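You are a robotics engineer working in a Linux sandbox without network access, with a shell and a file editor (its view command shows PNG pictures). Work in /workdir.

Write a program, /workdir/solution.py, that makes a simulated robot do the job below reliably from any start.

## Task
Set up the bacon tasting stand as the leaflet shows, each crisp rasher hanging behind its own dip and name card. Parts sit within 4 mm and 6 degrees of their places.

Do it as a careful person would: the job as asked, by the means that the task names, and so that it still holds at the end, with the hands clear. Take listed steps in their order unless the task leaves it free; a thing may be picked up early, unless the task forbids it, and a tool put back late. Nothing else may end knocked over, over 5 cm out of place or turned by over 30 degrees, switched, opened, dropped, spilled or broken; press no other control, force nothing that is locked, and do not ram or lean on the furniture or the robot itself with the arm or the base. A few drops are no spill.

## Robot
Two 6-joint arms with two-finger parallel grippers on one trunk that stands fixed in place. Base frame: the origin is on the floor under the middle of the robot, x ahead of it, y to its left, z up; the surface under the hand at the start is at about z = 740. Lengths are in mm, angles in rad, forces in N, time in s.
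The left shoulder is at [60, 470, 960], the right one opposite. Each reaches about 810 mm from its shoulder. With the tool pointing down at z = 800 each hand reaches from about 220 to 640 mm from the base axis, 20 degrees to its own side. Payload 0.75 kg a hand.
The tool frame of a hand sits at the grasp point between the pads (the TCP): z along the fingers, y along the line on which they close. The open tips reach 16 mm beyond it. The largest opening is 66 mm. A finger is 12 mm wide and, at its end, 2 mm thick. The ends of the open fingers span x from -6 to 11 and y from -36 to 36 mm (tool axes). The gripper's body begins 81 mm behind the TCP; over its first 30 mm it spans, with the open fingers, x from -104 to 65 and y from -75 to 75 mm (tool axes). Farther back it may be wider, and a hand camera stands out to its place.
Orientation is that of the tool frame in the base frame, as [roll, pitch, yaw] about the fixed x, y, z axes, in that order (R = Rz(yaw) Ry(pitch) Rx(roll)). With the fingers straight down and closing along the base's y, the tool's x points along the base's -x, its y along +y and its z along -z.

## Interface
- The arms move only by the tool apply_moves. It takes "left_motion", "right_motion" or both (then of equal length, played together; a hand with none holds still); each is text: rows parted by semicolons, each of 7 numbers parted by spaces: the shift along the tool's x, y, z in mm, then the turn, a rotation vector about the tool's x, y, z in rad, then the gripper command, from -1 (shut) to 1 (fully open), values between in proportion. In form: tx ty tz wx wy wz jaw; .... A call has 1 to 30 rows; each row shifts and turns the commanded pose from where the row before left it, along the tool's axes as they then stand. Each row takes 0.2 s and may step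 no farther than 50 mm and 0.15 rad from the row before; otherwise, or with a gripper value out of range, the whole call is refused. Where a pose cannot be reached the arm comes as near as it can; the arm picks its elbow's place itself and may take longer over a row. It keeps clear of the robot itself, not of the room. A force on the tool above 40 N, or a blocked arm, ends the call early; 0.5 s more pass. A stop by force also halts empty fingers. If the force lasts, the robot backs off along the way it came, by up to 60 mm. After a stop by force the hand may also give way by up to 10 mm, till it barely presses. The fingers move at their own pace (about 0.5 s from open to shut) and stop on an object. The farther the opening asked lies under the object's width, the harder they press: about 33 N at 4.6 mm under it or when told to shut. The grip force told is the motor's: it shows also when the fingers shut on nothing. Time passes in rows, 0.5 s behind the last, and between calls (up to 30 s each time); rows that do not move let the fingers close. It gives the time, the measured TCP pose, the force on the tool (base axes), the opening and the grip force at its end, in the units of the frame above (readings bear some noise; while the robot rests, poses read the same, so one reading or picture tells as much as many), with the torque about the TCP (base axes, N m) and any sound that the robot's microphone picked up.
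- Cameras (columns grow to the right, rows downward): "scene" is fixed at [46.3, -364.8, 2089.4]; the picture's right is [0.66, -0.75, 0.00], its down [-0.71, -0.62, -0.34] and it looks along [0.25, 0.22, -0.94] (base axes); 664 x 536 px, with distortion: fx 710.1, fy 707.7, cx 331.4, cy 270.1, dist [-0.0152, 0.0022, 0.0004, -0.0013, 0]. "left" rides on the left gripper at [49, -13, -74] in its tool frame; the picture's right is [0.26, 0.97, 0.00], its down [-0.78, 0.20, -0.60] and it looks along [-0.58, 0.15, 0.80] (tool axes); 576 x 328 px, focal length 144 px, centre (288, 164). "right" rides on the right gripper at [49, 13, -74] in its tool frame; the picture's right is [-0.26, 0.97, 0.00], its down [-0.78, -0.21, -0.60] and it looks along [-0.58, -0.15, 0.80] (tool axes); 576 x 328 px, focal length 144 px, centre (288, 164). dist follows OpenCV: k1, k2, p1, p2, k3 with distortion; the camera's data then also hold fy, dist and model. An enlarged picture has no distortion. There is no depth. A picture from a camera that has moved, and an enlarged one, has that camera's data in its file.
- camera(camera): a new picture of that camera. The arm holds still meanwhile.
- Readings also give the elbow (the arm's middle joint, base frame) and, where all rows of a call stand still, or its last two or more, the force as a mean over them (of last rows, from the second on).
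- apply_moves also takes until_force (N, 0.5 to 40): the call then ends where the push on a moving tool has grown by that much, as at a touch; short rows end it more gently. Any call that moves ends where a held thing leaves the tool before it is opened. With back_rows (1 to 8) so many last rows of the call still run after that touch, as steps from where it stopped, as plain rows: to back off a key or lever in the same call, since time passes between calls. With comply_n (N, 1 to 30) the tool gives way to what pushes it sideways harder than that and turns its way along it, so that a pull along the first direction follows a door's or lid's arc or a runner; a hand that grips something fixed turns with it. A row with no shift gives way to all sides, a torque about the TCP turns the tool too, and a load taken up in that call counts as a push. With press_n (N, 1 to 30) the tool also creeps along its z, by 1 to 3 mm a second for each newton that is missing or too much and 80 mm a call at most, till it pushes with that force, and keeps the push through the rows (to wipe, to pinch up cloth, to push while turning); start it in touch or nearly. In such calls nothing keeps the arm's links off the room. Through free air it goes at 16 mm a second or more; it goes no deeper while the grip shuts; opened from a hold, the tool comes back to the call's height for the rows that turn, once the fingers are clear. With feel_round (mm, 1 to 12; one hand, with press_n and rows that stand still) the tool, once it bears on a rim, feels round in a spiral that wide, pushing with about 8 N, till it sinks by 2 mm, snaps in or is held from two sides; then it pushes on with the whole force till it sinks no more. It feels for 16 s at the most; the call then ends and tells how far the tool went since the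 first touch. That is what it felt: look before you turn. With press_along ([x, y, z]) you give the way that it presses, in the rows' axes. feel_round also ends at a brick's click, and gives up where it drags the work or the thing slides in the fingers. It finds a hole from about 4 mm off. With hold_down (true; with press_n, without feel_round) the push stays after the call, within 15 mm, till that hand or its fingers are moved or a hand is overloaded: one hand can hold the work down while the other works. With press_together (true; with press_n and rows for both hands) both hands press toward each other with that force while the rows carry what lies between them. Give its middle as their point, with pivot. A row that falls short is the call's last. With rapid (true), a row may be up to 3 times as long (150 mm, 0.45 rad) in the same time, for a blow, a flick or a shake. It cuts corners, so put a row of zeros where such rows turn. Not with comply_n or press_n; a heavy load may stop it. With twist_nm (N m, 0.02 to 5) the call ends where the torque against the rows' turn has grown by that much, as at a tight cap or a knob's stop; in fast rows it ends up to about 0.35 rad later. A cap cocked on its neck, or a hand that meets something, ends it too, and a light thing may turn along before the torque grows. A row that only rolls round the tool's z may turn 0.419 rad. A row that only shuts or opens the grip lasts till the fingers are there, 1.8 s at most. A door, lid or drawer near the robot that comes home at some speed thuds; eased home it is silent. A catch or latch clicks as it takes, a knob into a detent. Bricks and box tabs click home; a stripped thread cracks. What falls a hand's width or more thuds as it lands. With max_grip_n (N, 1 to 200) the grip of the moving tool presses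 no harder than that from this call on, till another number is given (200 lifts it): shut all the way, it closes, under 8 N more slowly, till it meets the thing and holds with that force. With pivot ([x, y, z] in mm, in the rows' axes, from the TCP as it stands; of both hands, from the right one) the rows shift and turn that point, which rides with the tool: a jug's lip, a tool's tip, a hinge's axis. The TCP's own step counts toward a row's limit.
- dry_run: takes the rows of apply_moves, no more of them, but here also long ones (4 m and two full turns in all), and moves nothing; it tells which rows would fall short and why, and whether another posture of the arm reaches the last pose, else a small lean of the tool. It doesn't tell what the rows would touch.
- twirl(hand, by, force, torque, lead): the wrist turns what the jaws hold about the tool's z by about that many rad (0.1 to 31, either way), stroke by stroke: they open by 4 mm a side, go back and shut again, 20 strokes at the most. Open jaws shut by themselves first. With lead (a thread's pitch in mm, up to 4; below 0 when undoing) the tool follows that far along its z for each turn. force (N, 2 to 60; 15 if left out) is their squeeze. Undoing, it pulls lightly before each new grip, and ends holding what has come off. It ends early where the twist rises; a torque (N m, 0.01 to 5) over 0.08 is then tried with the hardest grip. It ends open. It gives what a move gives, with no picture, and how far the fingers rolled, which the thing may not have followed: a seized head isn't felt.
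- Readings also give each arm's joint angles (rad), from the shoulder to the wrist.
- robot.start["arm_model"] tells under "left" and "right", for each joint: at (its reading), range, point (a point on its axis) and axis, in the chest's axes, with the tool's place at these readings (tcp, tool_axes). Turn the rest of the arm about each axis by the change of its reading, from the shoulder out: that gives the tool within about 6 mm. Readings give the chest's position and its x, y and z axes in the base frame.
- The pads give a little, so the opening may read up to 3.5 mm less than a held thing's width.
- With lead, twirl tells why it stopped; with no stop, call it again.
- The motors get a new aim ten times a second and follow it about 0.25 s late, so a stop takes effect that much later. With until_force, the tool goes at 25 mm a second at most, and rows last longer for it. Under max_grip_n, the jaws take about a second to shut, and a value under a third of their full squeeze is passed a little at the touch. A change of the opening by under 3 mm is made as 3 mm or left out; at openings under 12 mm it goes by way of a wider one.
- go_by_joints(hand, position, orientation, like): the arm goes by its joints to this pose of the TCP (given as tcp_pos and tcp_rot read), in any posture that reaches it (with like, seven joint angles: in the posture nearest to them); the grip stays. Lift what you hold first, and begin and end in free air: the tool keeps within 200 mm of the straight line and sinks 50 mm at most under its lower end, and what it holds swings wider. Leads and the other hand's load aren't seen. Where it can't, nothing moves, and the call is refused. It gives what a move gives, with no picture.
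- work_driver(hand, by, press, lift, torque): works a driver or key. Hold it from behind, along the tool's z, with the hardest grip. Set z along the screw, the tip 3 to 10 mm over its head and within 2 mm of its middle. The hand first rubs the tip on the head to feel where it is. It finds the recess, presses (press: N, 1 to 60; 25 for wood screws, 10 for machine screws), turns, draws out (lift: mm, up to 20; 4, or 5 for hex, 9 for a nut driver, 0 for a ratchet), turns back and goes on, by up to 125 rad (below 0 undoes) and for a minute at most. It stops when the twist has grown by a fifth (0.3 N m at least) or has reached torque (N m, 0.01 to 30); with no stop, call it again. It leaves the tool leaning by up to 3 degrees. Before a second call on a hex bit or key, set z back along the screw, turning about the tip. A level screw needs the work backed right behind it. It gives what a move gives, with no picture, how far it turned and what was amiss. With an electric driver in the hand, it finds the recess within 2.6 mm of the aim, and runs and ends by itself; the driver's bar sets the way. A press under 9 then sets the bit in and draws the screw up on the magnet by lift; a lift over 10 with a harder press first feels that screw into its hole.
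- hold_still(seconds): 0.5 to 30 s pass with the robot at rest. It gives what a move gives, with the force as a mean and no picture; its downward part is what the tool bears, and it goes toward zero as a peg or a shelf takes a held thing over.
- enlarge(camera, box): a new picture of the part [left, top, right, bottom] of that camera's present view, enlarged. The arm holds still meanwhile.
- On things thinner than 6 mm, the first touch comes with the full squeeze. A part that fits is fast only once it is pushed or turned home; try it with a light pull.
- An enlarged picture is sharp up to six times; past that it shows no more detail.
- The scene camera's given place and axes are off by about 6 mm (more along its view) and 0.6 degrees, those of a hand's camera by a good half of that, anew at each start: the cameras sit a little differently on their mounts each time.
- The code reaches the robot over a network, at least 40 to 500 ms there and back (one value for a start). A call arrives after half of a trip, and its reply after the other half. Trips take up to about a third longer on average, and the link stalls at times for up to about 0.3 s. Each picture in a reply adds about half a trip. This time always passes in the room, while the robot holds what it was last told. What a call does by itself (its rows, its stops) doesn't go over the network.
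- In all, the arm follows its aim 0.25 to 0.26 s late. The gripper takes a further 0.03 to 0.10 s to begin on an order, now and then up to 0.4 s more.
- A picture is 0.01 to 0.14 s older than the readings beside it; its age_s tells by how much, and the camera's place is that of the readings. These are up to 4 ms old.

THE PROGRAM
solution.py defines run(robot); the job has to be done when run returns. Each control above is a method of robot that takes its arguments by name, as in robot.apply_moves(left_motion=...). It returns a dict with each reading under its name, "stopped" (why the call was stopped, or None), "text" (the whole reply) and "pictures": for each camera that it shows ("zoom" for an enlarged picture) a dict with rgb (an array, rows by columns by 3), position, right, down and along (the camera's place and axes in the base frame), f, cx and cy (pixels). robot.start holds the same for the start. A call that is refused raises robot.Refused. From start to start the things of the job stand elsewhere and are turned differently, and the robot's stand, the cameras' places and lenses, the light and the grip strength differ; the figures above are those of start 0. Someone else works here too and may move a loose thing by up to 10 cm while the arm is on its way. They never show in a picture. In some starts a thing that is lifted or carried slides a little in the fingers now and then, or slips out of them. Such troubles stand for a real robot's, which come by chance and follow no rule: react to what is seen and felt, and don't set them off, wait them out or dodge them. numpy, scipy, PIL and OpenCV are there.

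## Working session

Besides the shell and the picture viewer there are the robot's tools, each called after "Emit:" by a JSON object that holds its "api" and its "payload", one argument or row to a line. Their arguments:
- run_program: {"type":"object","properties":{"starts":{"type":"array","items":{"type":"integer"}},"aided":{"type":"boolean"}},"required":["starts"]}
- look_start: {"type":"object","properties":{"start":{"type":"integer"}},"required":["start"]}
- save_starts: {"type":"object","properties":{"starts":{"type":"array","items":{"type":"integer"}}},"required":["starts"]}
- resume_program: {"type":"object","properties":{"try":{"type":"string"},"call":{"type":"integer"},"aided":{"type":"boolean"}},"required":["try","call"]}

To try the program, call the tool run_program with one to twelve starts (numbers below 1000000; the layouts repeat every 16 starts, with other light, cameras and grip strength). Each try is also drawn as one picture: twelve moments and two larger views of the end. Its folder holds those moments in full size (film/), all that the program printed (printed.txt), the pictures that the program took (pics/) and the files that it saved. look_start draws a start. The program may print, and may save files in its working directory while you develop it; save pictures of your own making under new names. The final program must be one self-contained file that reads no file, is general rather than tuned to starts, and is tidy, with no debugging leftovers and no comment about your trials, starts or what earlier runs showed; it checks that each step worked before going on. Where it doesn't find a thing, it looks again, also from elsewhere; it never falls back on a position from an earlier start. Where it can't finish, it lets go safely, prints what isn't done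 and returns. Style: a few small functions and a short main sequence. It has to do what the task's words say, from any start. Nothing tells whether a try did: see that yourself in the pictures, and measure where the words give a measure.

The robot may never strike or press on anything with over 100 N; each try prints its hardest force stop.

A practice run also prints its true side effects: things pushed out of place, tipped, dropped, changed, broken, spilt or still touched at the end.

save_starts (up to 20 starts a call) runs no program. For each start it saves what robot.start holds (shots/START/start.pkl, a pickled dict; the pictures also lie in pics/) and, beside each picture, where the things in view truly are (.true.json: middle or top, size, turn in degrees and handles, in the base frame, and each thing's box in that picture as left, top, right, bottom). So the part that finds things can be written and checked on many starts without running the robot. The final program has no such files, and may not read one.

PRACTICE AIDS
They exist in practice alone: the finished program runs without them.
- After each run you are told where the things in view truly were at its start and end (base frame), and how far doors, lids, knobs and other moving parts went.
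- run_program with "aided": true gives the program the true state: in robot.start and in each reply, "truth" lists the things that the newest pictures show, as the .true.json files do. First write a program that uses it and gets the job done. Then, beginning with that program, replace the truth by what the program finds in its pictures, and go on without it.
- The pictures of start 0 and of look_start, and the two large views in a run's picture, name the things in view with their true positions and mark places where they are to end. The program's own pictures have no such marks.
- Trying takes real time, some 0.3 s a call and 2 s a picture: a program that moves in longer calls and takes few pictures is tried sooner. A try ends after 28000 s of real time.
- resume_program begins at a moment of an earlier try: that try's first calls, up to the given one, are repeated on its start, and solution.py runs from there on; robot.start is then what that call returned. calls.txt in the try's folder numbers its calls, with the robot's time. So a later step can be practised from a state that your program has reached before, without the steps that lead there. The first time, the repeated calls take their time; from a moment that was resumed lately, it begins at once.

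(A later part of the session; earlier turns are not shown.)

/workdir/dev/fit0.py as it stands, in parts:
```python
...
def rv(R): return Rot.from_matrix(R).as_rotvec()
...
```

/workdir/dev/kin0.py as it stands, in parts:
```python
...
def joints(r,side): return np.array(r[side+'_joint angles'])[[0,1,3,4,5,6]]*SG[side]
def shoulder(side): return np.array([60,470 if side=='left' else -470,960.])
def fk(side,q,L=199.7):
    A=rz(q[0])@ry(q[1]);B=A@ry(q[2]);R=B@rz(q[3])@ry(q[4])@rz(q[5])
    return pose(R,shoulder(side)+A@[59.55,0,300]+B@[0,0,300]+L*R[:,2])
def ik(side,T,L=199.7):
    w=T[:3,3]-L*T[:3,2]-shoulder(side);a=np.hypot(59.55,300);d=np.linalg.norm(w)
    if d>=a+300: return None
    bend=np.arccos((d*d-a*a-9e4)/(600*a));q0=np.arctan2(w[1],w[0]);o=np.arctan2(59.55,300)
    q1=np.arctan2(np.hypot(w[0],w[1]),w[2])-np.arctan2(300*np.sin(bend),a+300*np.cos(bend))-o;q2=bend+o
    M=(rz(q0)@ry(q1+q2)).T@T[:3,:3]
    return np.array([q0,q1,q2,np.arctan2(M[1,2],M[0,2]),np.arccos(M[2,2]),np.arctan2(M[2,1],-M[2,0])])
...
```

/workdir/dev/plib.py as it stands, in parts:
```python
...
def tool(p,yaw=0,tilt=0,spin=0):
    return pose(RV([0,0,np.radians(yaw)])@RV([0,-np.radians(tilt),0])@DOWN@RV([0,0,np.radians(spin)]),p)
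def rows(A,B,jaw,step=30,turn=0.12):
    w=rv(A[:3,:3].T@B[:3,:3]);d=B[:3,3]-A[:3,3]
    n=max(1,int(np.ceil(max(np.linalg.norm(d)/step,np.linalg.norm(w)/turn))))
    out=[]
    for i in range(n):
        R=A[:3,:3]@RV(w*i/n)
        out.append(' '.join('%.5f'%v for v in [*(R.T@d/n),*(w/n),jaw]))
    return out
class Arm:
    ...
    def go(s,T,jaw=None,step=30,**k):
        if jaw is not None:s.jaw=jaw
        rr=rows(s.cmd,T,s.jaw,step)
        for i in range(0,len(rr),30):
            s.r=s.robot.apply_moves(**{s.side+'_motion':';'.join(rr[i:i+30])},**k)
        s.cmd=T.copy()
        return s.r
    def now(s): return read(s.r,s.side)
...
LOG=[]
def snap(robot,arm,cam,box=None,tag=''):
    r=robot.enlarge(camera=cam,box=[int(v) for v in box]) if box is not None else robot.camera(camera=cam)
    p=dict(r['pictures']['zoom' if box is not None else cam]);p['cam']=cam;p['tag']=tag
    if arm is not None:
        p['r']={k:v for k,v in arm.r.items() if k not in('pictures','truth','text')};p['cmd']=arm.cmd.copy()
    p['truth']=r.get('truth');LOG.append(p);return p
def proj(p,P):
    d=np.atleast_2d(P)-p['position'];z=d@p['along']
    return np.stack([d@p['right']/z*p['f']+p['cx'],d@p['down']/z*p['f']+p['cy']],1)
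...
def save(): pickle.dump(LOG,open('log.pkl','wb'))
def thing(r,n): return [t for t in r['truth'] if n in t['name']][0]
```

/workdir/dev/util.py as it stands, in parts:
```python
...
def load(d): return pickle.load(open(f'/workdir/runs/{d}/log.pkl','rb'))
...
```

```bash
cd /workdir; cat $(ls -d runs/*|tail -1)/printed.txt | head -22
```

```text
base [ 0.1 -0.3  0.3] [-1.2  0.4 -0.4] [-0.2  0.2  1. ] [1.1 1.  1. ] [ 0.2  0.1 -0.3] [[-6, -10, -4, -10, -7, -7], [6, 10, 9, 7, 0, 5]]
jog [-0.2 -0.4 -1.4] [-0.9 -0.7 -1. ] [-0.7  2.1 -0.3] [-0.1 -0.1 -0.2] [[-3, -14, -7, -10, -5, -6], [5, 10, 9, -3, -2, 5]]
jog [-0.2  0.5 -0.7] [ 0.2 -0.5 -1.1] [-0.9  0.7 -2.2] [ 0.3 -1.5 -0.7] [[-2, -19, -7, -6, 2, -6], [5, 7, 5, -7, -5, 14]]
jog [-0.5 -1.3  0.6] [ 0.4  1.4 -0.7] [ 0.1  0.3 -0.4] [1.1 0.6 2. ] [[-3, -17, -6, -5, 2, -6], [5, 6, 7, -5, -5, 14]]
jog [ 0.2 -0.7  0.5] [ 0.4  0.2 -0. ] [ 0.1  0.8 -1.1] [2.  0.3 1.3] [[-1, -13, -10, -8, 2, -6], [7, 6, 5, -7, 7, 14]]
jog [-0.4  0.  -0.6] [-0.6  0.1 -0.4] [-0.5  0.2 -0.3] [-0.1 -0.2  0.7] [[-4, -14, -10, -8, -2, -2], [6, 6, 4, -7, 7, 6]]
down [1.5 0.1 2.4] [[-1, -14, -10, -8, -1, 4], [6, 10, 7, -8, 7, 6]]
down [ 0.4  0.1 -0.6] [[-1, -14, -10, -10, -2, 4], [7, 7, 9, -8, 7, 11]]
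down [-0.6 -0.5 -0.1] [[-1, -14, -10, -11, -2, 4], [8, 8, 6, -8, 7, 16]]
down [-0.6  0.4 -0.1] [[-1, -14, -10, -10, -7, 4], [6, 6, 10, -8, 7, 6]]
rest [-0.6  0.3 -0.5]
rest [-1.3 -0.1 -1.6]
base [-1.8  0.5  1. ] [0.3 0.4 0.2] [ 0.5 -1.3 -1. ] [-0.5 -0.5 -1.1] [0.3 0.9 1.4] [[-4, -18, -5, -10, -9, -5], [6, 9, 8, -4, 7, 6]]
jog [ 0.4  1.1 -1.5] [-1.7 -2.9 -3.2] [ 0.6 -1.   0.7] [-0.3  1.1 -1.4] [[-2, -23, -4, -9, -3, 0], [5, 6, 8, -4, -6, 8]]
jog [-0.4  0.1 -1.8] [-0.3  0.3 -1.4] [ 0.5 -0.5  2.7] [0.8 0.9 2.1] [[-2, -24, -2, -5, -4, 0], [5, 6, 14, -6, -9, 7]]
jog [-0.2  0.4 -1.6] [-0.7 -0.6 -1.7] [-0.3 -0.2  1. ] [ 0.  -0.3  0.9] [[-1, -22, -9, -9, -4, 4], [7, 8, 9, -6, 0, 9]]
jog [-1.1  0.5 -1. ] [0.8 0.2 0.1] [ 0.2 -0.6 -0.9] [-0.5 -1.  -1.3] [[-1, -27, -10, -6, -14, -2], [6, 7, 12, -3, 4, 2]]
jog [0.6 1.1 1.5] [-0.9  0.2  0. ] [-0.6 -0.2  0.1] [0.5 0.8 0.8] [[-2, -24, -6, -6, -9, -3], [6, 5, 13, -3, -6, 3]]
down [-0.5 -0.1 -0.6] [[-3, -24, -6, -6, -3, -3], [6, 8, 7, -3, -6, 3]]
down [-0.1  0.7 -0.3] [[-3, -24, -6, -6, -3, -3], [6, 6, 8, -3, -6, 3]]
down [-0.4  0.4 -0.7] [[-3, -24, -6, -9, -4, -3], [6, 5, 9, -3, -6, 6]]
down [-0.1  0.8  0. ] [[-3, -24, -6, -15, -4, -3], [6, 4, 10, -3, -6, 12]]
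```

```bash
cd /workdir; cat dev/plib.py > solution.py; sed '/^if __name__/,$d' dev/kin0.py >> solution.py; cat >> solution.py <<'E'
def run(robot):
    a=Arm(robot,'right');D=[]
    def gbj(T):
        a.r=robot.go_by_joints(hand='right',position=list(T[:3,3]),orientation=list(Rot.from_matrix(T[:3,:3]).as_euler('xyz')));a.cmd=T.copy()
    T=tool([470,-160,860],20,0);gbj(T);c=ik('right',T);c0=c.copy()
    def rec(tag,pic=False):
        D.append((tag,a.r['time_s'],c-c0,joints(a.r,'right')-c0,ik('right',a.now())-c0,a.now()[:3,3],a.r['right_force'],len(LOG) if pic else -1))
        if pic:snap(robot,a,'right',[192,10,384,119])
    rec('start',True)
    for j in (0,1,2,4):
        for sg,n in((1,13),(-1,24),(1,11)):
            for i in range(n):
                c[j]+=sg*(.0015 if j<4 else .0008);a.go(fk('right',c));rec('ramp%d'%j,j==0 or (j==1 and i%2==0))
    for d in(.03,-.03):
        c+=d*np.array([1,1,-1,1,1,1]);a.go(fk('right',c));rec('step')
        for s in(.5,.5,.5,1,2,4,8):
            a.r=robot.hold_still(seconds=s);rec('hold',True)
    pickle.dump(D,open('D.pkl','wb'));save()
E
```

```text
(no output)
```

Emit:
{"api": "run_program", "payload": {
  "starts": [10],
  "aided": true
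}}

```text
start 10: the program ran to its end; ended at 205 s after 297 calls; force stops 0; side effects: none; picture: runs/009_start10/film.png
truly, at the start (base frame, mm): walnut tasting stand middle [488.0, -69.0, 758.0], turned -88.0 degrees; brass post middle [362.0, 243.0, 829.0], turned -83.0 degrees; brass post middle [368.0, 189.0, 829.0], turned -83.0 degrees; bacon rail middle [336.0, -130.0, 747.0], turned -88.0 degrees; crisp maple rasher middle [611.0, -419.0, 815.0], turned -8.0 degrees; mustard cup middle [452.0, 319.0, 758.0], turned -40.0 degrees; maple name card middle [599.0, 178.0, 774.0], turned -92.0 degrees; crisp pepper rasher middle [488.0, -401.0, 815.0], turned -8.0 degrees; barbecue sauce cup middle [656.0, -136.0, 758.0], turned -6.0 degrees; pepper name card middle [503.0, 182.0, 774.0], turned -92.0 degrees; crisp chilli rasher middle [672.0, -428.0, 815.0], turned -8.0 degrees; ketchup cup middle [561.0, 288.0, 758.0], turned 43.0 degrees; chilli name card middle [551.0, 180.0, 774.0], turned -92.0 degrees; crisp herb rasher middle [549.0, -410.0, 815.0], turned -8.0 degrees; herb dip cup middle [663.0, 250.0, 758.0], turned -15.0 degrees; herb name card middle [455.0, 184.0, 774.0], turned -92.0 degrees
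truly, at the end (base frame, mm): walnut tasting stand middle [488.0, -69.0, 758.0], turned -88.0 degrees; brass post middle [362.0, 243.0, 829.0], turned -83.0 degrees; brass post middle [368.0, 189.0, 829.0], turned -83.0 degrees; bacon rail middle [336.0, -130.0, 747.0], turned -88.0 degrees; crisp maple rasher middle [611.0, -419.0, 815.0], turned -8.0 degrees; mustard cup middle [452.0, 319.0, 758.0], turned -40.0 degrees; maple name card middle [599.0, 178.0, 774.0], turned -92.0 degrees; crisp pepper rasher middle [488.0, -401.0, 815.0], turned -8.0 degrees; barbecue sauce cup middle [656.0, -136.0, 758.0], turned -6.0 degrees; pepper name card middle [503.0, 182.0, 774.0], turned -92.0 degrees; crisp chilli rasher middle [672.0, -428.0, 815.0], turned -8.0 degrees; ketchup cup middle [561.0, 288.0, 758.0], turned 43.0 degrees; chilli name card middle [551.0, 180.0, 774.0], turned -92.0 degrees; crisp herb rasher middle [549.0, -410.0, 815.0], turned -8.0 degrees; herb dip cup middle [663.0, 250.0, 758.0], turned -15.0 degrees; herb name card middle [455.0, 184.0, 774.0], turned -92.0 degrees
```

```bash
cd /workdir/dev; cat > dyn.py <<'E'
import fit0,glob
from fit0 import *
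from kin0 import fk,ik
from PIL import Image,ImageDraw
run=sorted(glob.glob('../runs/*'))[-1];D=pickle.load(open(run+'/D.pkl','rb'));L=pickle.load(open(run+'/log.pkl','rb'))
g0=L[0]['rgb'].astype(np.float32).mean(2)
def shift(p):
    W=np.eye(2,3,dtype=np.float32);g=p['rgb'].astype(np.float32).mean(2);s=cv2.phaseCorrelate(g0,g)[0];W[:,2]=s
    _,W=cv2.findTransformECC(g0,g,W,cv2.MOTION_AFFINE,(3,50,1e-5),None,7);return W@[288,164,1]-[288,164]
im=Image.new('RGB',(1500,900),'white');d=ImageDraw.Draw(im)
for k,j in enumerate((0,1,2,4)):
    R=[x for x in D if x[0]=='ramp%d'%j];ox,oy=370+750*(k%2),225+450*(k//2)
    d.line([ox-300,oy,ox+300,oy],'grey');d.line([ox,oy-200,ox,oy+200],'grey')
    for col,idx in(('blue',3),('red',4)):
        pts=[(ox+x[2][j]*14000,oy-x[idx][j]*11000) for x in R];d.line(pts,col)
        for p in pts:d.ellipse([p[0]-2,p[1]-2,p[0]+2,p[1]+2],col)
    print(j,sorted(set(round(x[3][j]*1000+.0,1) for x in R)))
    P=[(x[2][j],x[3][j],shift(L[x[7]])) for x in R if x[7]>=0]
    if P:
        A=np.array([[*p[2],1] for p in P]);u=np.linalg.svd(A[:,:2]-A[:,:2].mean(0))[2][0];t=A[:,:2]@u;f=np.polyfit(t,[p[1] for p in P],1)
        pts=[(ox+p[0]*14000,oy-np.polyval(f,tt)*11000) for p,tt in zip(P,t)];d.line(pts,'green',2)
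im.save('../tmp/a.png')
for x in D[-16:]:print(x[0],x[1],(x[2]-x[3])*1000,x[5],shift(L[x[7]]) if x[7]>=0 else '')
E
python3 dyn.py
```

```text
0 [np.float64(-12.4), np.float64(-10.4), np.float64(-8.4), np.float64(-6.4), np.float64(-5.4), np.float64(-3.4), np.float64(-1.4), np.float64(0.6), np.float64(1.6), np.float64(3.6), np.float64(5.6), np.float64(6.6), np.float64(10.6), np.float64(12.6), np.float64(13.6), np.float64(15.6)]
1 [np.float64(17.4), np.float64(19.4), np.float64(22.4), np.float64(24.4), np.float64(26.4), np.float64(27.4), np.float64(31.4), np.float64(33.4), np.float64(34.4)]
2 [np.float64(-6.4), np.float64(-4.4), np.float64(-2.4), np.float64(-0.4), np.float64(0.6), np.float64(2.6), np.float64(4.6), np.float64(11.6), np.float64(13.6), np.float64(14.6), np.float64(16.6), np.float64(18.6), np.float64(23.6)]
4 [np.float64(-4.5), np.float64(-2.5), np.float64(-0.5), np.float64(0.5), np.float64(2.5), np.float64(4.5), np.float64(6.5), np.float64(7.5), np.float64(9.5)]
step 161.6 [  0.39  -1.37 -30.55   2.    13.51   5.33] [ 451.9 -148.9  843.4] 
hold 162.6 [  0.39  -4.37 -27.55   0.     9.51   5.33] [ 451.8 -148.4  843.3] [-65.33  55.92]
hold 163.8 [  0.39  -4.37 -27.55   0.     9.51   5.33] [ 451.7 -148.2  843.4] [-65.81  55.22]
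hold 165.0 [  0.39  -4.37 -25.55   0.     9.51   5.33] [ 451.8 -148.1  843.5] [-7.04 -2.46]
hold 166.7 [  0.39  -4.37 -25.55   0.     9.51   5.33] [ 452.  -147.9  843.5] [-66.93  53.86]
hold 169.3 [  0.39  -6.37 -23.55   0.     9.51   5.33] [ 452.2 -147.7  843.6] [-5.73 -3.42]
hold 174.0 [  0.39  -6.37 -22.55   0.     8.51   3.33] [ 452.6 -147.2  843.3] [-68.75  51.74]
hold 182.7 [  0.39  -8.37 -20.55  -1.     8.51   3.33] [ 452.8 -146.9  843. ] [-2.57 -2.73]
step 183.6 [ -0.61 -38.37   2.45  -5.    -6.49  -1.67] [ 465.7 -162.2  840.8] 
hold 184.7 [  1.39 -38.37   0.45  -3.    -4.49   0.33] [ 465.8 -162.7  840.8] [-8.7   1.28]
hold 185.9 [  1.39 -38.37   0.45  -3.    -4.49   0.33] [ 466.  -162.8  840.9] [-8.36  1.6 ]
hold 187.1 [  1.39 -36.37  -0.55  -3.    -4.49   0.33] [ 465.9 -162.9  841. ] [-8.04  1.88]
hold 188.7 [  1.39 -36.37  -0.55  -3.    -4.49   0.33] [ 465.8 -163.   841.1] [-7.64  2.19]
hold 191.4 [  1.39 -34.37  -2.55  -3.    -4.49   0.33] [ 465.8 -163.1  841.4] [-7.09  2.53]
hold 196.1 [  1.39 -33.37  -2.55  -3.    -4.49   0.33] [ 465.9 -163.5  841.9] [-6.35  2.77]
hold 204.8 [  1.39 -31.37  -4.55  -3.    -4.49   0.33] [ 465.6 -163.6  842.6] [-5.54  2.46]
```

View /workdir/tmp/a.png

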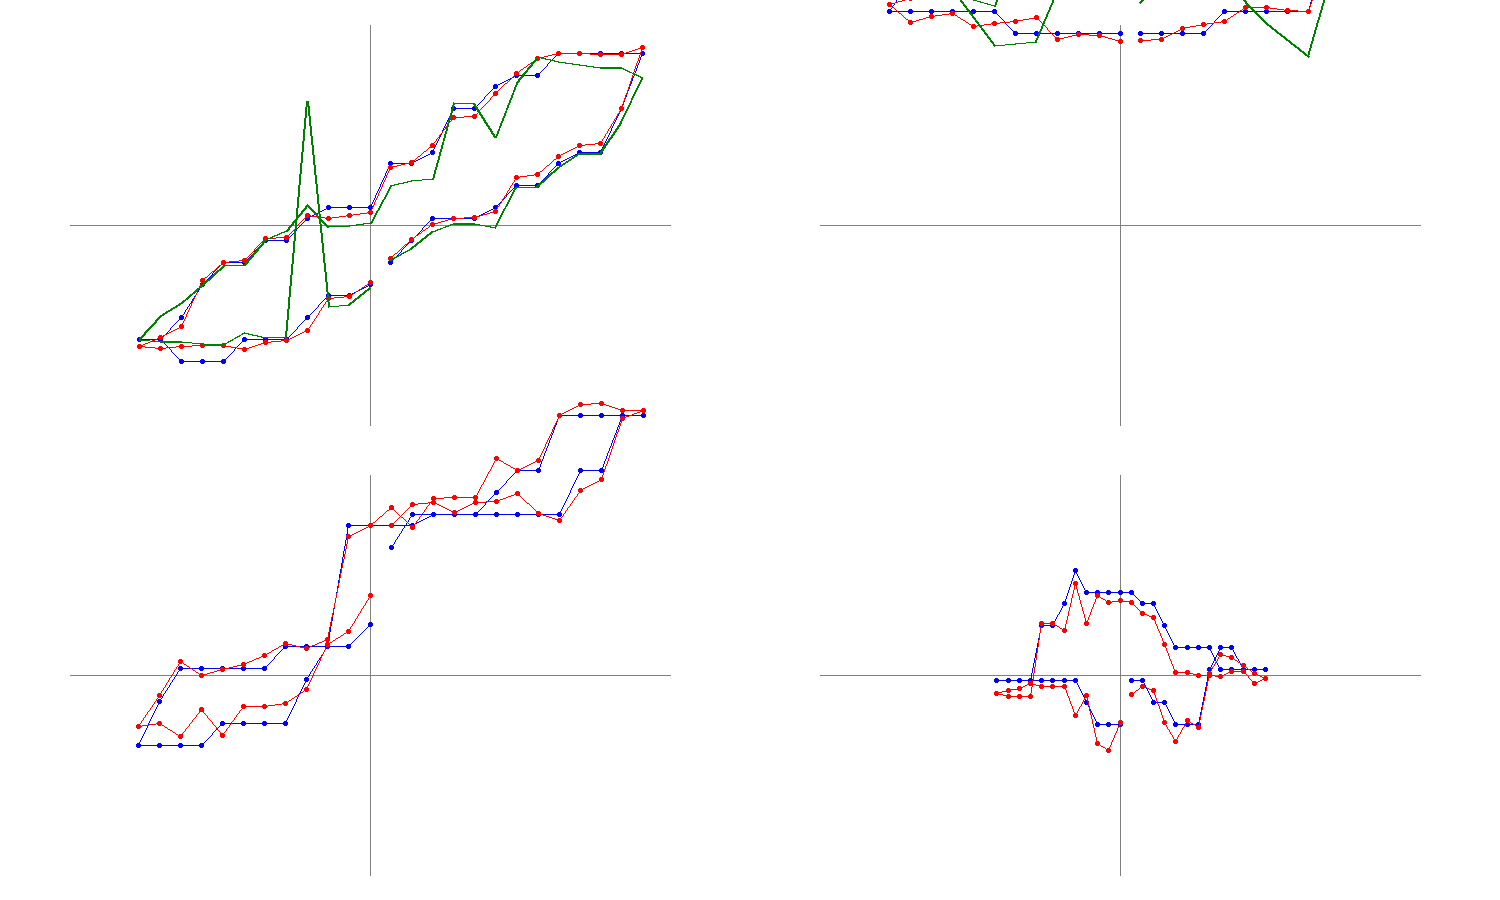

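```bash
cd /workdir; cat dev/plib.py > solution.py; sed '/^if __name__/,$d' dev/kin0.py >> solution.py; cat >> solution.py <<'E'
def run(robot):
    a=Arm(robot,'right');D=[];rng=np.random.default_rng(0)
    T=tool([470,-160,860],20,0);a.go(T);c=ik('right',T);c0=c.copy()
    def rec(tag):
        D.append((tag,a.r['time_s'],c.copy(),joints(a.r,'right'),a.now(),np.r_[a.r['right_force'],a.r['right_ft_torque']]))
    rec('start')
    for amp in(.004,.012,.03):
        for i in range(40):
            c=c0+rng.uniform(-1,1,6)*amp;a.go(fk('right',c));rec('rnd')
            if i%4==0:a.go(a.cmd);rec('zero')
    for j in (0,1,2,4):
        for sg,n in((1,10),(-1,20),(1,10)):
            for i in range(n):
                c[j]+=sg*.0025;a.go(fk('right',c));rec('ramp%d'%j)
    pickle.dump(D,open('D.pkl','wb'))
E
```

```text
(no output)
```

Emit:
{"api": "run_program", "payload": {
  "starts": [10],
  "aided": true
}}

```text
start 10: the program ran to its end; ended at 249 s after 311 calls; force stops 0; side effects: none; picture: runs/010_start10/film.png
truly, at the start (base frame, mm): walnut tasting stand middle [488.0, -69.0, 758.0], turned -88.0 degrees; brass post middle [362.0, 243.0, 829.0], turned -83.0 degrees; brass post middle [368.0, 189.0, 829.0], turned -83.0 degrees; bacon rail middle [336.0, -130.0, 747.0], turned -88.0 degrees; crisp maple rasher middle [611.0, -419.0, 815.0], turned -8.0 degrees; mustard cup middle [452.0, 319.0, 758.0], turned -40.0 degrees; maple name card middle [599.0, 178.0, 774.0], turned -92.0 degrees; crisp pepper rasher middle [488.0, -401.0, 815.0], turned -8.0 degrees; barbecue sauce cup middle [656.0, -136.0, 758.0], turned -6.0 degrees; pepper name card middle [503.0, 182.0, 774.0], turned -92.0 degrees; crisp chilli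 rasher middle [672.0, -428.0, 815.0], turned -8.0 degrees; ketchup cup middle [561.0, 288.0, 758.0], turned 43.0 degrees; chilli name card middle [551.0, 180.0, 774.0], turned -92.0 degrees; crisp herb rasher middle [549.0, -410.0, 815.0], turned -8.0 degrees; herb dip cup middle [663.0, 250.0, 758.0], turned -15.0 degrees; herb name card middle [455.0, 184.0, 774.0], turned -92.0 degrees
truly, at the end (base frame, mm): walnut tasting stand middle [488.0, -69.0, 758.0], turned -88.0 degrees; brass post middle [362.0, 243.0, 829.0], turned -83.0 degrees; brass post middle [368.0, 189.0, 829.0], turned -83.0 degrees; bacon rail middle [336.0, -130.0, 747.0], turned -88.0 degrees; crisp maple rasher middle [611.0, -419.0, 815.0], turned -8.0 degrees; mustard cup middle [452.0, 319.0, 758.0], turned -40.0 degrees; maple name card middle [599.0, 178.0, 774.0], turned -92.0 degrees; crisp pepper rasher middle [488.0, -401.0, 815.0], turned -8.0 degrees; barbecue sauce cup middle [656.0, -136.0, 758.0], turned -6.0 degrees; pepper name card middle [503.0, 182.0, 774.0], turned -92.0 degrees; crisp chilli rasher middle [672.0, -428.0, 815.0], turned -8.0 degrees; ketchup cup middle [561.0, 288.0, 758.0], turned 43.0 degrees; chilli name card middle [551.0, 180.0, 774.0], turned -92.0 degrees; crisp herb rasher middle [549.0, -410.0, 815.0], turned -8.0 degrees; herb dip cup middle [663.0, 250.0, 758.0], turned -15.0 degrees; herb name card middle [455.0, 184.0, 774.0], turned -92.0 degrees
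```

```bash
cd /workdir/dev; cat > dyn.py <<'E'
import fit0,glob
from fit0 import *
from kin0 import fk,ik
from PIL import Image,ImageDraw
run=sorted(glob.glob('../runs/*'))[-1];D=pickle.load(open(run+'/D.pkl','rb'))
def jac(q):
    T=fk('right',q);J=[]
    for j in range(6):
        U=fk('right',q+1e-6*np.eye(6)[j]);J.append(np.r_[(U[:3,3]-T[:3,3])/1000,rv(U[:3,:3]@T[:3,:3].T)]/1e-6)
    return np.array(J).T
C=np.array([d[2] for d in D]);Qr=np.array([d[3] for d in D]);Q=[]
for d in D:
    q=d[3].copy();J=jac(q)[:3]*1000;e=d[4][:3,3]-fk('right',q)[:3,3];Q.append((q,e,J))
e0=np.mean([x[1] for x in Q],0);print('fk offset',e0,np.std([x[1] for x in Q],0))
Q=np.array([q+J.T@np.linalg.solve(J@J.T+.04e6*np.eye(3)*.1,e-e0) for q,e,J in Q])
tau=np.array([jac(q).T@d[5] for q,d in zip(Q,D)])
im=Image.new('RGB',(1500,1000),'white');dr=ImageDraw.Draw(im)
for j in range(6):
    e=C[:,j]-Q[:,j];f=np.polyfit(e,tau[:,j],1);print(j,'kp',f,'res mrad',np.std(e-(tau[:,j]-f[1])/f[0])*1000,'range',e.min()*1000,e.max()*1000)
    ox,oy=125+250*j,125
    for x,y in zip(e,tau[:,j]):dr.ellipse([ox+x*5000-1,oy-y/np.abs(tau[:,j]).max()*110-1,ox+x*5000+1,oy-y/np.abs(tau[:,j]).max()*110+1],'blue')
    oy=375;dr.line([ox-100,oy,ox+100,oy],'grey');dr.line([ox,oy-100,ox,oy+100],'grey')
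    for i in range(1,151):
        x=(C[i,j]-Q[i-1,j])*2200;y=(Q[i,j]-Q[i-1,j])*2200;dr.ellipse([ox+x-1,oy-y-1,ox+x+1,oy-y+1],'red' if D[i][0]=='zero' else 'blue')
for k,j in enumerate((0,1,2,4)):
    I=[i for i,x in enumerate(D) if x[0]=='ramp%d'%j];ox,oy=187+375*k,750
    for jj,col in zip(range(6),('red','green','blue','orange','purple','grey')):
        pts=[(ox+(C[i,j]-C[I[-1],j])*7000,oy-(Q[i,jj]-Q[I[0],jj])*7000) for i in I];dr.line(pts,col,3 if jj==j else 1)
im.save('../tmp/a.png')
E
python3 dyn.py
```

```text
fk offset [ 0.06  0.   -0.12] [0.29 0.28 0.32]
0 kp [-47.75  -0.02] res mrad 5.783434287195307 range -7.063210495907524 6.589395201626047
1 kp [-65.75  -0.08] res mrad 15.96149074641876 range -27.199115336049683 13.097145394362354
2 kp [-211.05    0.64] res mrad 8.899559904637327 range -16.738848268711635 18.54848395358455
3 kp [-14.73  -0.11] res mrad 8.850073349277551 range -13.944770057865238 1.0610504730137853
4 kp [-154.1    -0.07] res mrad 7.939486606519124 range -14.65108457359876 11.04917508933112
5 kp [-9.54  0.02] res mrad 6.76049690023362 range -7.818384936240264 15.502142002172093
```

View /workdir/tmp/a.png

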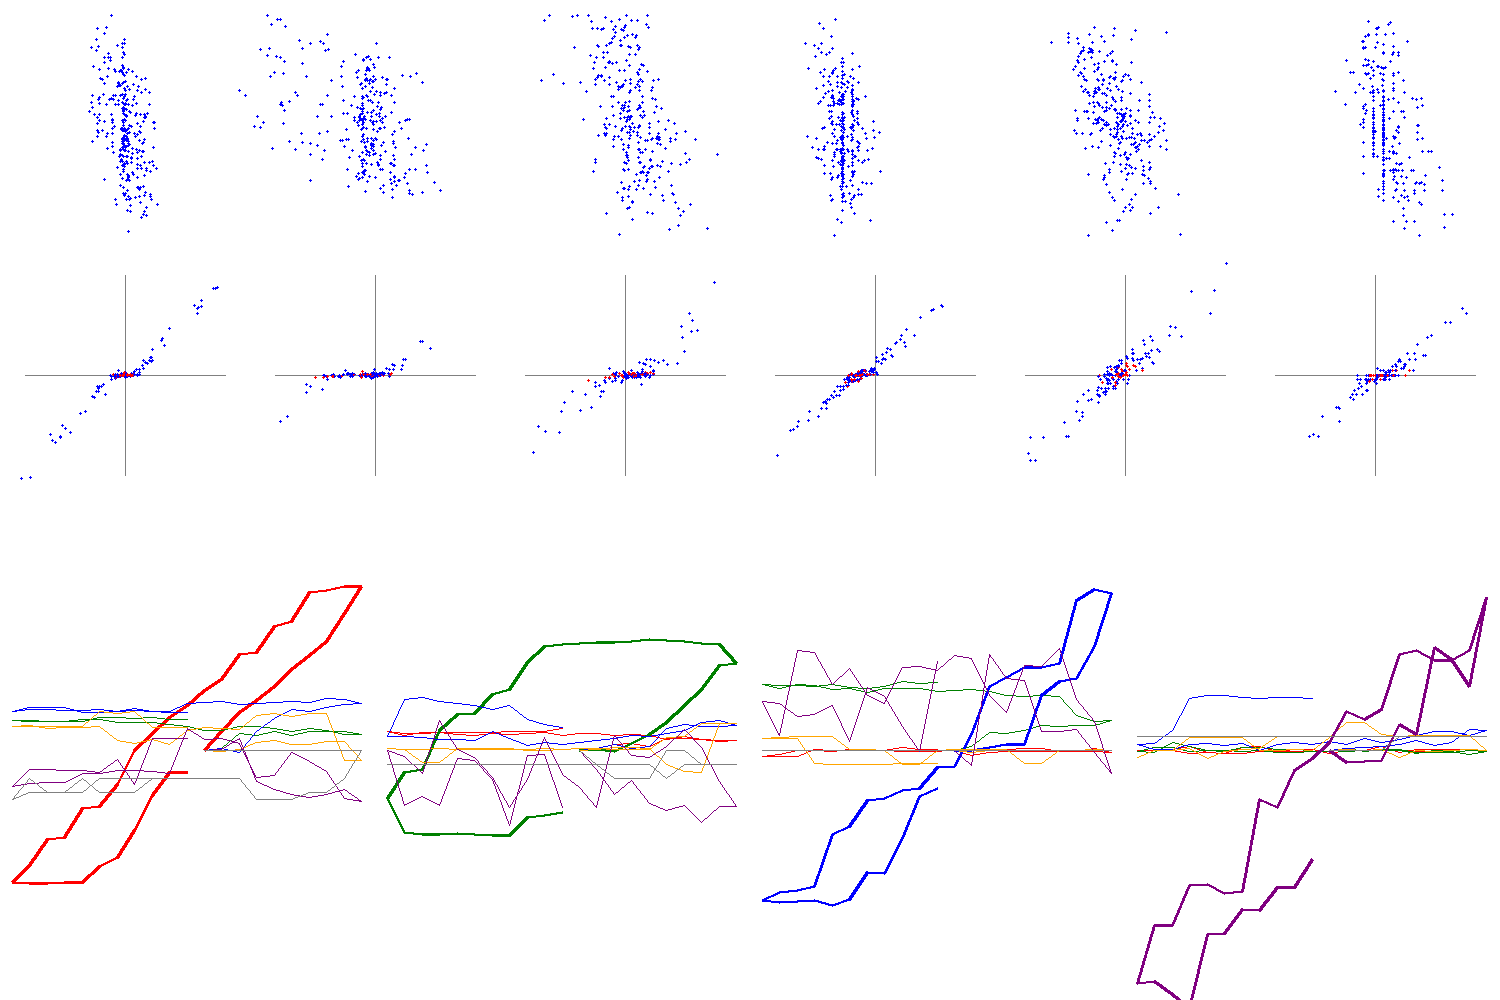

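```bash
cd /workdir; cat dev/plib.py > solution.py; sed '/^if __name__/,$d' dev/kin0.py >> solution.py; cat >> solution.py <<'E'
def run(robot):
    a=Arm(robot,'right');rng=np.random.default_rng(0)
    def path(Ts,step=30):
        rr=[]
        for T in Ts: rr+=rows(a.cmd,T,1,step);a.cmd=T.copy()
        a.r=robot.apply_moves(right_motion=';'.join(rr))
    def sh(T,d): U=T.copy();U[:3,3]+=d;return U
    for base in(tool([450,-160,860],20,0),tool([540,-80,860],40,25)):
        a.go(base);q=ik('right',base);s=np.sign(ik('right',sh(base,[0,0,-1]))-q+1e-6)
        rad=base[:3,3]-shoulder('right');rad[2]=0;rad/=np.linalg.norm(rad);tan=np.array([-rad[1],rad[0],0])
        W=np.array([.012,.03,.025,.012,.012,.012])
        for name in('A','Aslow','Ahold','B','Bhold','C','Cart'):
            E=[]
            for i in range(9):
                T=sh(base,rng.normal(size=3)*1.5);q=ik('right',T)
                if name=='A':path([sh(T,[0,0,25]-6*tan)]*3+[T],10)
                if name=='Aslow':path([sh(T,[0,0,25]-6*tan)]*3+[T],3)
                if name=='Ahold':path([sh(T,[0,0,25]-6*tan)]*3+[T]*5,10)
                if name=='B':path([fk('right',q-s*W*1.5)]*3+[T],10)
                if name=='Bhold':path([fk('right',q-s*W*1.5)]*3+[T]*5,10)
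                if name=='C':path([fk('right',q+(-1)**k*s*W*m) for k,m in enumerate((1.2,1,.8,.65,.5,.4,.3,.2,.1)) for _ in range(2)]+[T],50)
                if name=='Cart':path([sh(T,(-1)**k*m*np.array([0,0,10])) for k,m in enumerate((1.2,1,.8,.65,.5,.4,.3,.2,.1)) for _ in range(2)]+[T],50)
                e=a.now()[:3,3]-T[:3,3];E.append([e@rad,e@tan,e[2],*np.degrees(rv(a.now()[:3,:3]@T[:3,:3].T))])
            print(name,np.mean(E[1:],0),np.std(E[1:],0,ddof=1))
E
```

```text
(no output)
```

Emit:
{"api": "run_program", "payload": {
  "starts": [10],
  "aided": true
}}

```text
start 10: the program ran to its end; ended at 458 s after 128 calls; force stops 0; side effects: none; picture: runs/011_start10/film.png
truly, at the start (base frame, mm): walnut tasting stand middle [488.0, -69.0, 758.0], turned -88.0 degrees; brass post middle [362.0, 243.0, 829.0], turned -83.0 degrees; brass post middle [368.0, 189.0, 829.0], turned -83.0 degrees; bacon rail middle [336.0, -130.0, 747.0], turned -88.0 degrees; crisp maple rasher middle [611.0, -419.0, 815.0], turned -8.0 degrees; mustard cup middle [452.0, 319.0, 758.0], turned -40.0 degrees; maple name card middle [599.0, 178.0, 774.0], turned -92.0 degrees; crisp pepper rasher middle [488.0, -401.0, 815.0], turned -8.0 degrees; barbecue sauce cup middle [656.0, -136.0, 758.0], turned -6.0 degrees; pepper name card middle [503.0, 182.0, 774.0], turned -92.0 degrees; crisp chilli rasher middle [672.0, -428.0, 815.0], turned -8.0 degrees; ketchup cup middle [561.0, 288.0, 758.0], turned 43.0 degrees; chilli name card middle [551.0, 180.0, 774.0], turned -92.0 degrees; crisp herb rasher middle [549.0, -410.0, 815.0], turned -8.0 degrees; herb dip cup middle [663.0, 250.0, 758.0], turned -15.0 degrees; herb name card middle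 [455.0, 184.0, 774.0], turned -92.0 degrees
truly, at the end (base frame, mm): walnut tasting stand middle [488.0, -69.0, 758.0], turned -88.0 degrees; brass post middle [362.0, 243.0, 829.0], turned -83.0 degrees; brass post middle [368.0, 189.0, 829.0], turned -83.0 degrees; bacon rail middle [336.0, -130.0, 747.0], turned -88.0 degrees; crisp maple rasher middle [611.0, -419.0, 815.0], turned -8.0 degrees; mustard cup middle [452.0, 319.0, 758.0], turned -40.0 degrees; maple name card middle [599.0, 178.0, 774.0], turned -92.0 degrees; crisp pepper rasher middle [488.0, -401.0, 815.0], turned -8.0 degrees; barbecue sauce cup middle [656.0, -136.0, 758.0], turned -6.0 degrees; pepper name card middle [503.0, 182.0, 774.0], turned -92.0 degrees; crisp chilli rasher middle [672.0, -428.0, 815.0], turned -8.0 degrees; ketchup cup middle [561.0, 288.0, 758.0], turned 43.0 degrees; chilli name card middle [551.0, 180.0, 774.0], turned -92.0 degrees; crisp herb rasher middle [549.0, -410.0, 815.0], turned -8.0 degrees; herb dip cup middle [663.0, 250.0, 758.0], turned -15.0 degrees; herb name card middle [455.0, 184.0, 774.0], turned -92.0 degrees
A [ 3.71 -1.65  6.4   0.75 -0.38 -0.11] [0.45 0.75 0.55 0.07 0.06 0.05]
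Aslow [ 3.31 -3.67  5.2   0.64 -0.33 -0.  ] [0.45 1.09 0.84 0.02 0.06 0.04]
Ahold [ 3.95 -4.53  5.1   0.65 -0.36  0.03] [0.55 0.77 0.39 0.02 0.06 0.  ]
B [ 4.21 -4.41  5.82  0.62 -0.42  0.13] [0.43 0.72 1.06 0.07 0.17 0.08]
Bhold [ 4.29 -3.97  4.68  0.65 -0.35  0.24] [0.97 0.37 0.83 0.11 0.16 0.09]
C [ 0.52 -1.08 -4.05 -0.11  0.76  0.17] [0.94 1.34 0.63 0.16 0.15 0.09]
Cart [ 0.66 -1.62 -3.21 -0.19  0.76  0.22] [0.5  1.32 1.19 0.13 0.15 0.04]
A [ 3.79 -3.9   5.23  0.45 -0.09  0.17] [0.5  0.47 1.41 0.06 0.06 0.05]
Aslow [ 2.55 -1.42  4.37  0.45 -0.09  0.11] [1.41 1.16 0.99 0.02 0.02 0.  ]
Ahold [ 1.1   1.13  3.4   0.4  -0.04  0.13] [0.55 0.9  1.41 0.09 0.11 0.04]
B [ 1.53  0.41  3.76  0.56 -0.18 -0.26] [0.55 0.66 0.68 0.09 0.11 0.09]
Bhold [ 1.49  0.19  2.48  0.42 -0.11 -0.23] [0.69 0.44 1.27 0.07 0.09 0.13]
C [-2.22  2.41 -7.55 -0.32  0.92  0.18] [1.6  1.22 2.57 0.27 0.31 0.11]
Cart [-1.12  2.01 -7.75 -0.13  0.83  0.09] [0.91 1.43 1.66 0.13 0.14 0.04]
```

```bash
cd /workdir/dev; sed -i "s|run=sorted.*\[-1\];|run='../runs/010_start10';|" dyn.py; sed '/^im=Image/,$d' dyn.py > dyn2.py; cat >> dyn2.py <<'E'
im=Image.new('RGB',(1500,1020),'white');dr=ImageDraw.Draw(im);t=np.array([d[1] for d in D])
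for j in range(6):
    e=C[:,j]-Q[:,j];f=np.polyfit(np.diff(e),np.diff(tau[:,j]),1);print(j,'kp',f,'res Nm',np.std(np.diff(tau[:,j])-f[0]*np.diff(e)),np.std(tau[:,j]))
    oy=85+170*j;dr.line([0,oy,1500,oy],'grey')
    dr.line([(x*4.8,oy-y*4000) for x,y in enumerate(e)],'blue');dr.line([(x*4.8,oy+y/np.abs(tau[:,j]).max()*70) for x,y in enumerate(tau[:,j])],'red')
im.save('../tmp/a.png')
E
python3 dyn2.py
```

```text
fk offset [ 0.06  0.   -0.12] [0.29 0.28 0.32]
0 kp [-41.98  -0.  ] res Nm 0.3709637392760201 0.30609596880645173
1 kp [-45.19  -0.  ] res Nm 1.3461481736528276 1.1570090654375025
2 kp [-306.64   -0.01] res Nm 2.126559128991079 2.16454125962936
3 kp [-9.69 -0.  ] res Nm 0.157306975580216 0.13546803033856086
4 kp [-210.   -0.] res Nm 1.4031148601607815 1.4101024412318255
5 kp [-13.9  -0. ] res Nm 0.07281704733751564 0.07278030620771402
```

View /workdir/tmp/a.png

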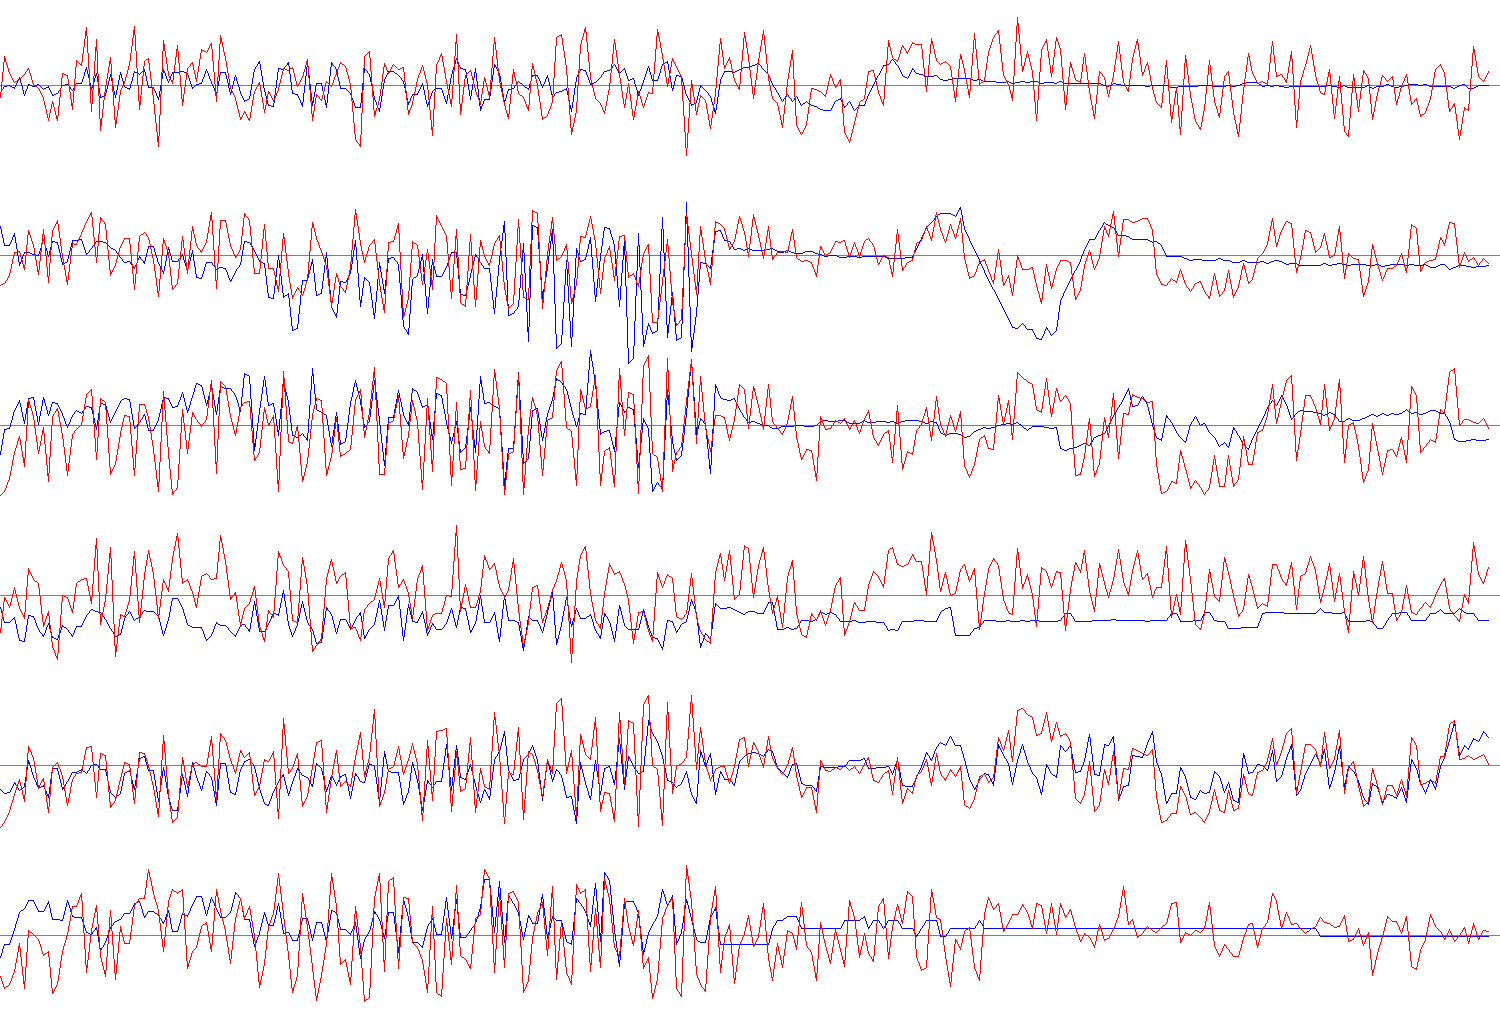

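```bash
mkdir -p /workdir/src; cd /workdir/src; cat > a_base.py <<'E'
"""Sets up the bacon tasting stand in the leaflet's order: cups, cards, posts, rail, rashers.

Lengths are in mm and poses are 4 x 4 matrices. Every thing is found by fitting a model of its
edges to the pictures; the arms are calibrated against the stand before the work begins.
"""
import itertools

import cv2
import numpy as np
from scipy.optimize import least_squares
from scipy.spatial.transform import Rotation

TABLE = 740.0
DEG = np.pi / 180
inv, norm = np.linalg.inv, np.linalg.norm


class Trouble(Exception):
    """A step did not work out."""


# ---------------------------------------------------------------- poses and kinematics

def pose(rotation=np.eye(3), position=(0, 0, 0)):
    T = np.eye(4)
    T[:3, :3], T[:3, 3] = rotation, position
    return T


def rz(a):
    c, s = np.cos(a), np.sin(a)
    return np.array([[c, -s, 0], [s, c, 0], [0, 0, 1]])


def ry(a):
    c, s = np.cos(a), np.sin(a)
    return np.array([[c, 0, s], [0, 1, 0], [-s, 0, c]])


def turn(vector):
    return cv2.Rodrigues(np.array(vector, float))[0]


def rotvec(R):
    return Rotation.from_matrix(R).as_rotvec()


def at(x=0, y=0, z=0, yaw=0):
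    return pose(rz(yaw), (x, y, z))


def twist(v):
    return pose(turn(v[:3]), v[3:6])


def carry(T, points):
    return np.asarray(points, float) @ T[:3, :3].T + T[:3, 3]


def yaw_of(T):
    return np.arctan2(T[1, 0], T[0, 0])


def lean_of(T):
    return np.arccos(np.clip(T[2, 2], -1, 1))


def grid(*axes):
    return np.array(list(itertools.product(*axes)), float)


UPPER_ARM, FOREARM, HAND = np.array([59.55, 0, 300]), 300.0, 199.7


def forward(q):
    """The tool's pose from the shoulder at these joint angles."""
    upper = rz(q[0]) @ ry(q[1])
    fore = upper @ ry(q[2])
    tool = fore @ rz(q[3]) @ ry(q[4]) @ rz(q[5])
    return pose(tool, upper @ UPPER_ARM + FOREARM * fore[:, 2] + HAND * tool[:, 2])


def inverse(T):
    """The elbow-up joint angles of a tool pose; the elbow is straight where it is out of reach."""
    wrist, a, crank = T[:3, 3] - HAND * T[:3, 2], norm(UPPER_ARM), np.arctan2(*UPPER_ARM[::2])
    bend = np.arccos(np.clip((wrist @ wrist - a * a - FOREARM ** 2) / (2 * a * FOREARM), -1, 1))
    swing = np.arctan2(wrist[1], wrist[0])
    lift = np.arctan2(norm(wrist[:2]), wrist[2]) - np.arctan2(FOREARM * np.sin(bend), a + FOREARM * np.cos(bend))
    M = (rz(swing) @ ry(lift + bend)).T @ T[:3, :3]
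    return np.array([swing, lift - crank, bend + crank, np.arctan2(M[1, 2], M[0, 2]),
                     np.arccos(np.clip(M[2, 2], -1, 1)), np.arctan2(M[2, 1], -M[2, 0])])

E
cat > /workdir/dev/probe_geo.py <<'E'
def run(robot):
    a=Arm(robot,'right');b=Arm(robot,'left');S=robot.start
    def visit(arm,T,P,zooms,tag,via=990):
        U=arm.cmd.copy();U[2,3]=max(U[2,3],via)
        if ik(arm.side,U) is not None:arm.go(U)
        U=T.copy();U[2,3]=max(U[2,3],via)
        if ik(arm.side,U) is not None:arm.go(U)
        print(tag,ik(arm.side,T));arm.go(T);arm.go(T);arm.go(T);arm.go(T)
        p=snap(robot,arm,arm.side,[0,0,576,328],tag)
        for z in zooms:
            u,v=proj(p,np.array(P,float))[0];w,h=288/z,164/z;u=np.clip(u,w,576-w);v=np.clip(v,h,328-h)
            snap(robot,arm,arm.side,[u-w,v-h,u+w,v+h],tag)
    c=lambda n:np.array(thing(S,n)['centre'])
    b.go(tool([300,600,1050]))
    r=c('pepper rasher')
    visit(a,tool(r+[-20,0,100],-8,0),r,[2,4],'rasher')
    visit(a,tool(r+[-45,-5,75],-8,20),r,[2,4],'rasher')
    visit(a,tool(r+[20,-60,60],60,20),r,[2,4],'rasher')
    visit(a,tool(r+[60,50,80],-70,0),r,[2,4],'rasher')
    r=c('rail');e=r+168*np.array([np.cos(np.radians(-88)),np.sin(np.radians(-88)),0])
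    visit(a,tool(e+[20,10,60],0,0),e,[3,6],'rail')
    s=c('stand')+[-68,-120,10]
    visit(a,tool(s+[10,0,50],0,0),s,[3,6],'slot')
    visit(a,tool(s+[0,0,45],80,10),s,[3,6],'slot')
    visit(a,tool([560,-120,930],10,25),[800,-170,830],[2,4],'leaflet')
    a.go(tool([400,-200,1020]));a.go(tool([300,-620,1050]))
    r=c('herb name');visit(b,tool(r+[20,0,90],0,0),r+[40,0,0],[2,4],'card',1000)
    r=c('chilli name');visit(b,tool(r+[-10,20,80],-80,20),r,[2,4],'card',1000)
    r=c('mustard');visit(b,tool(r+[0,0,50],-20,0),r,[2,4],'cup',1000)
    visit(b,tool(r+[-20,10,45],-30,25),r,[2,4],'cup',1000)
    r=c('post');visit(b,tool(r+[0,0,130],-80,0),r,[2,4],'post',1000)
    visit(b,tool(r+[-50,30,60],-20,25),r+[0,0,70],[2,5],'post',1000)
    save()
E
cd /workdir; (cat dev/plib.py; sed '/^if __name__/,$d' dev/kin0.py; cat dev/probe_geo.py) > solution.py
```

```text
(no output)
```

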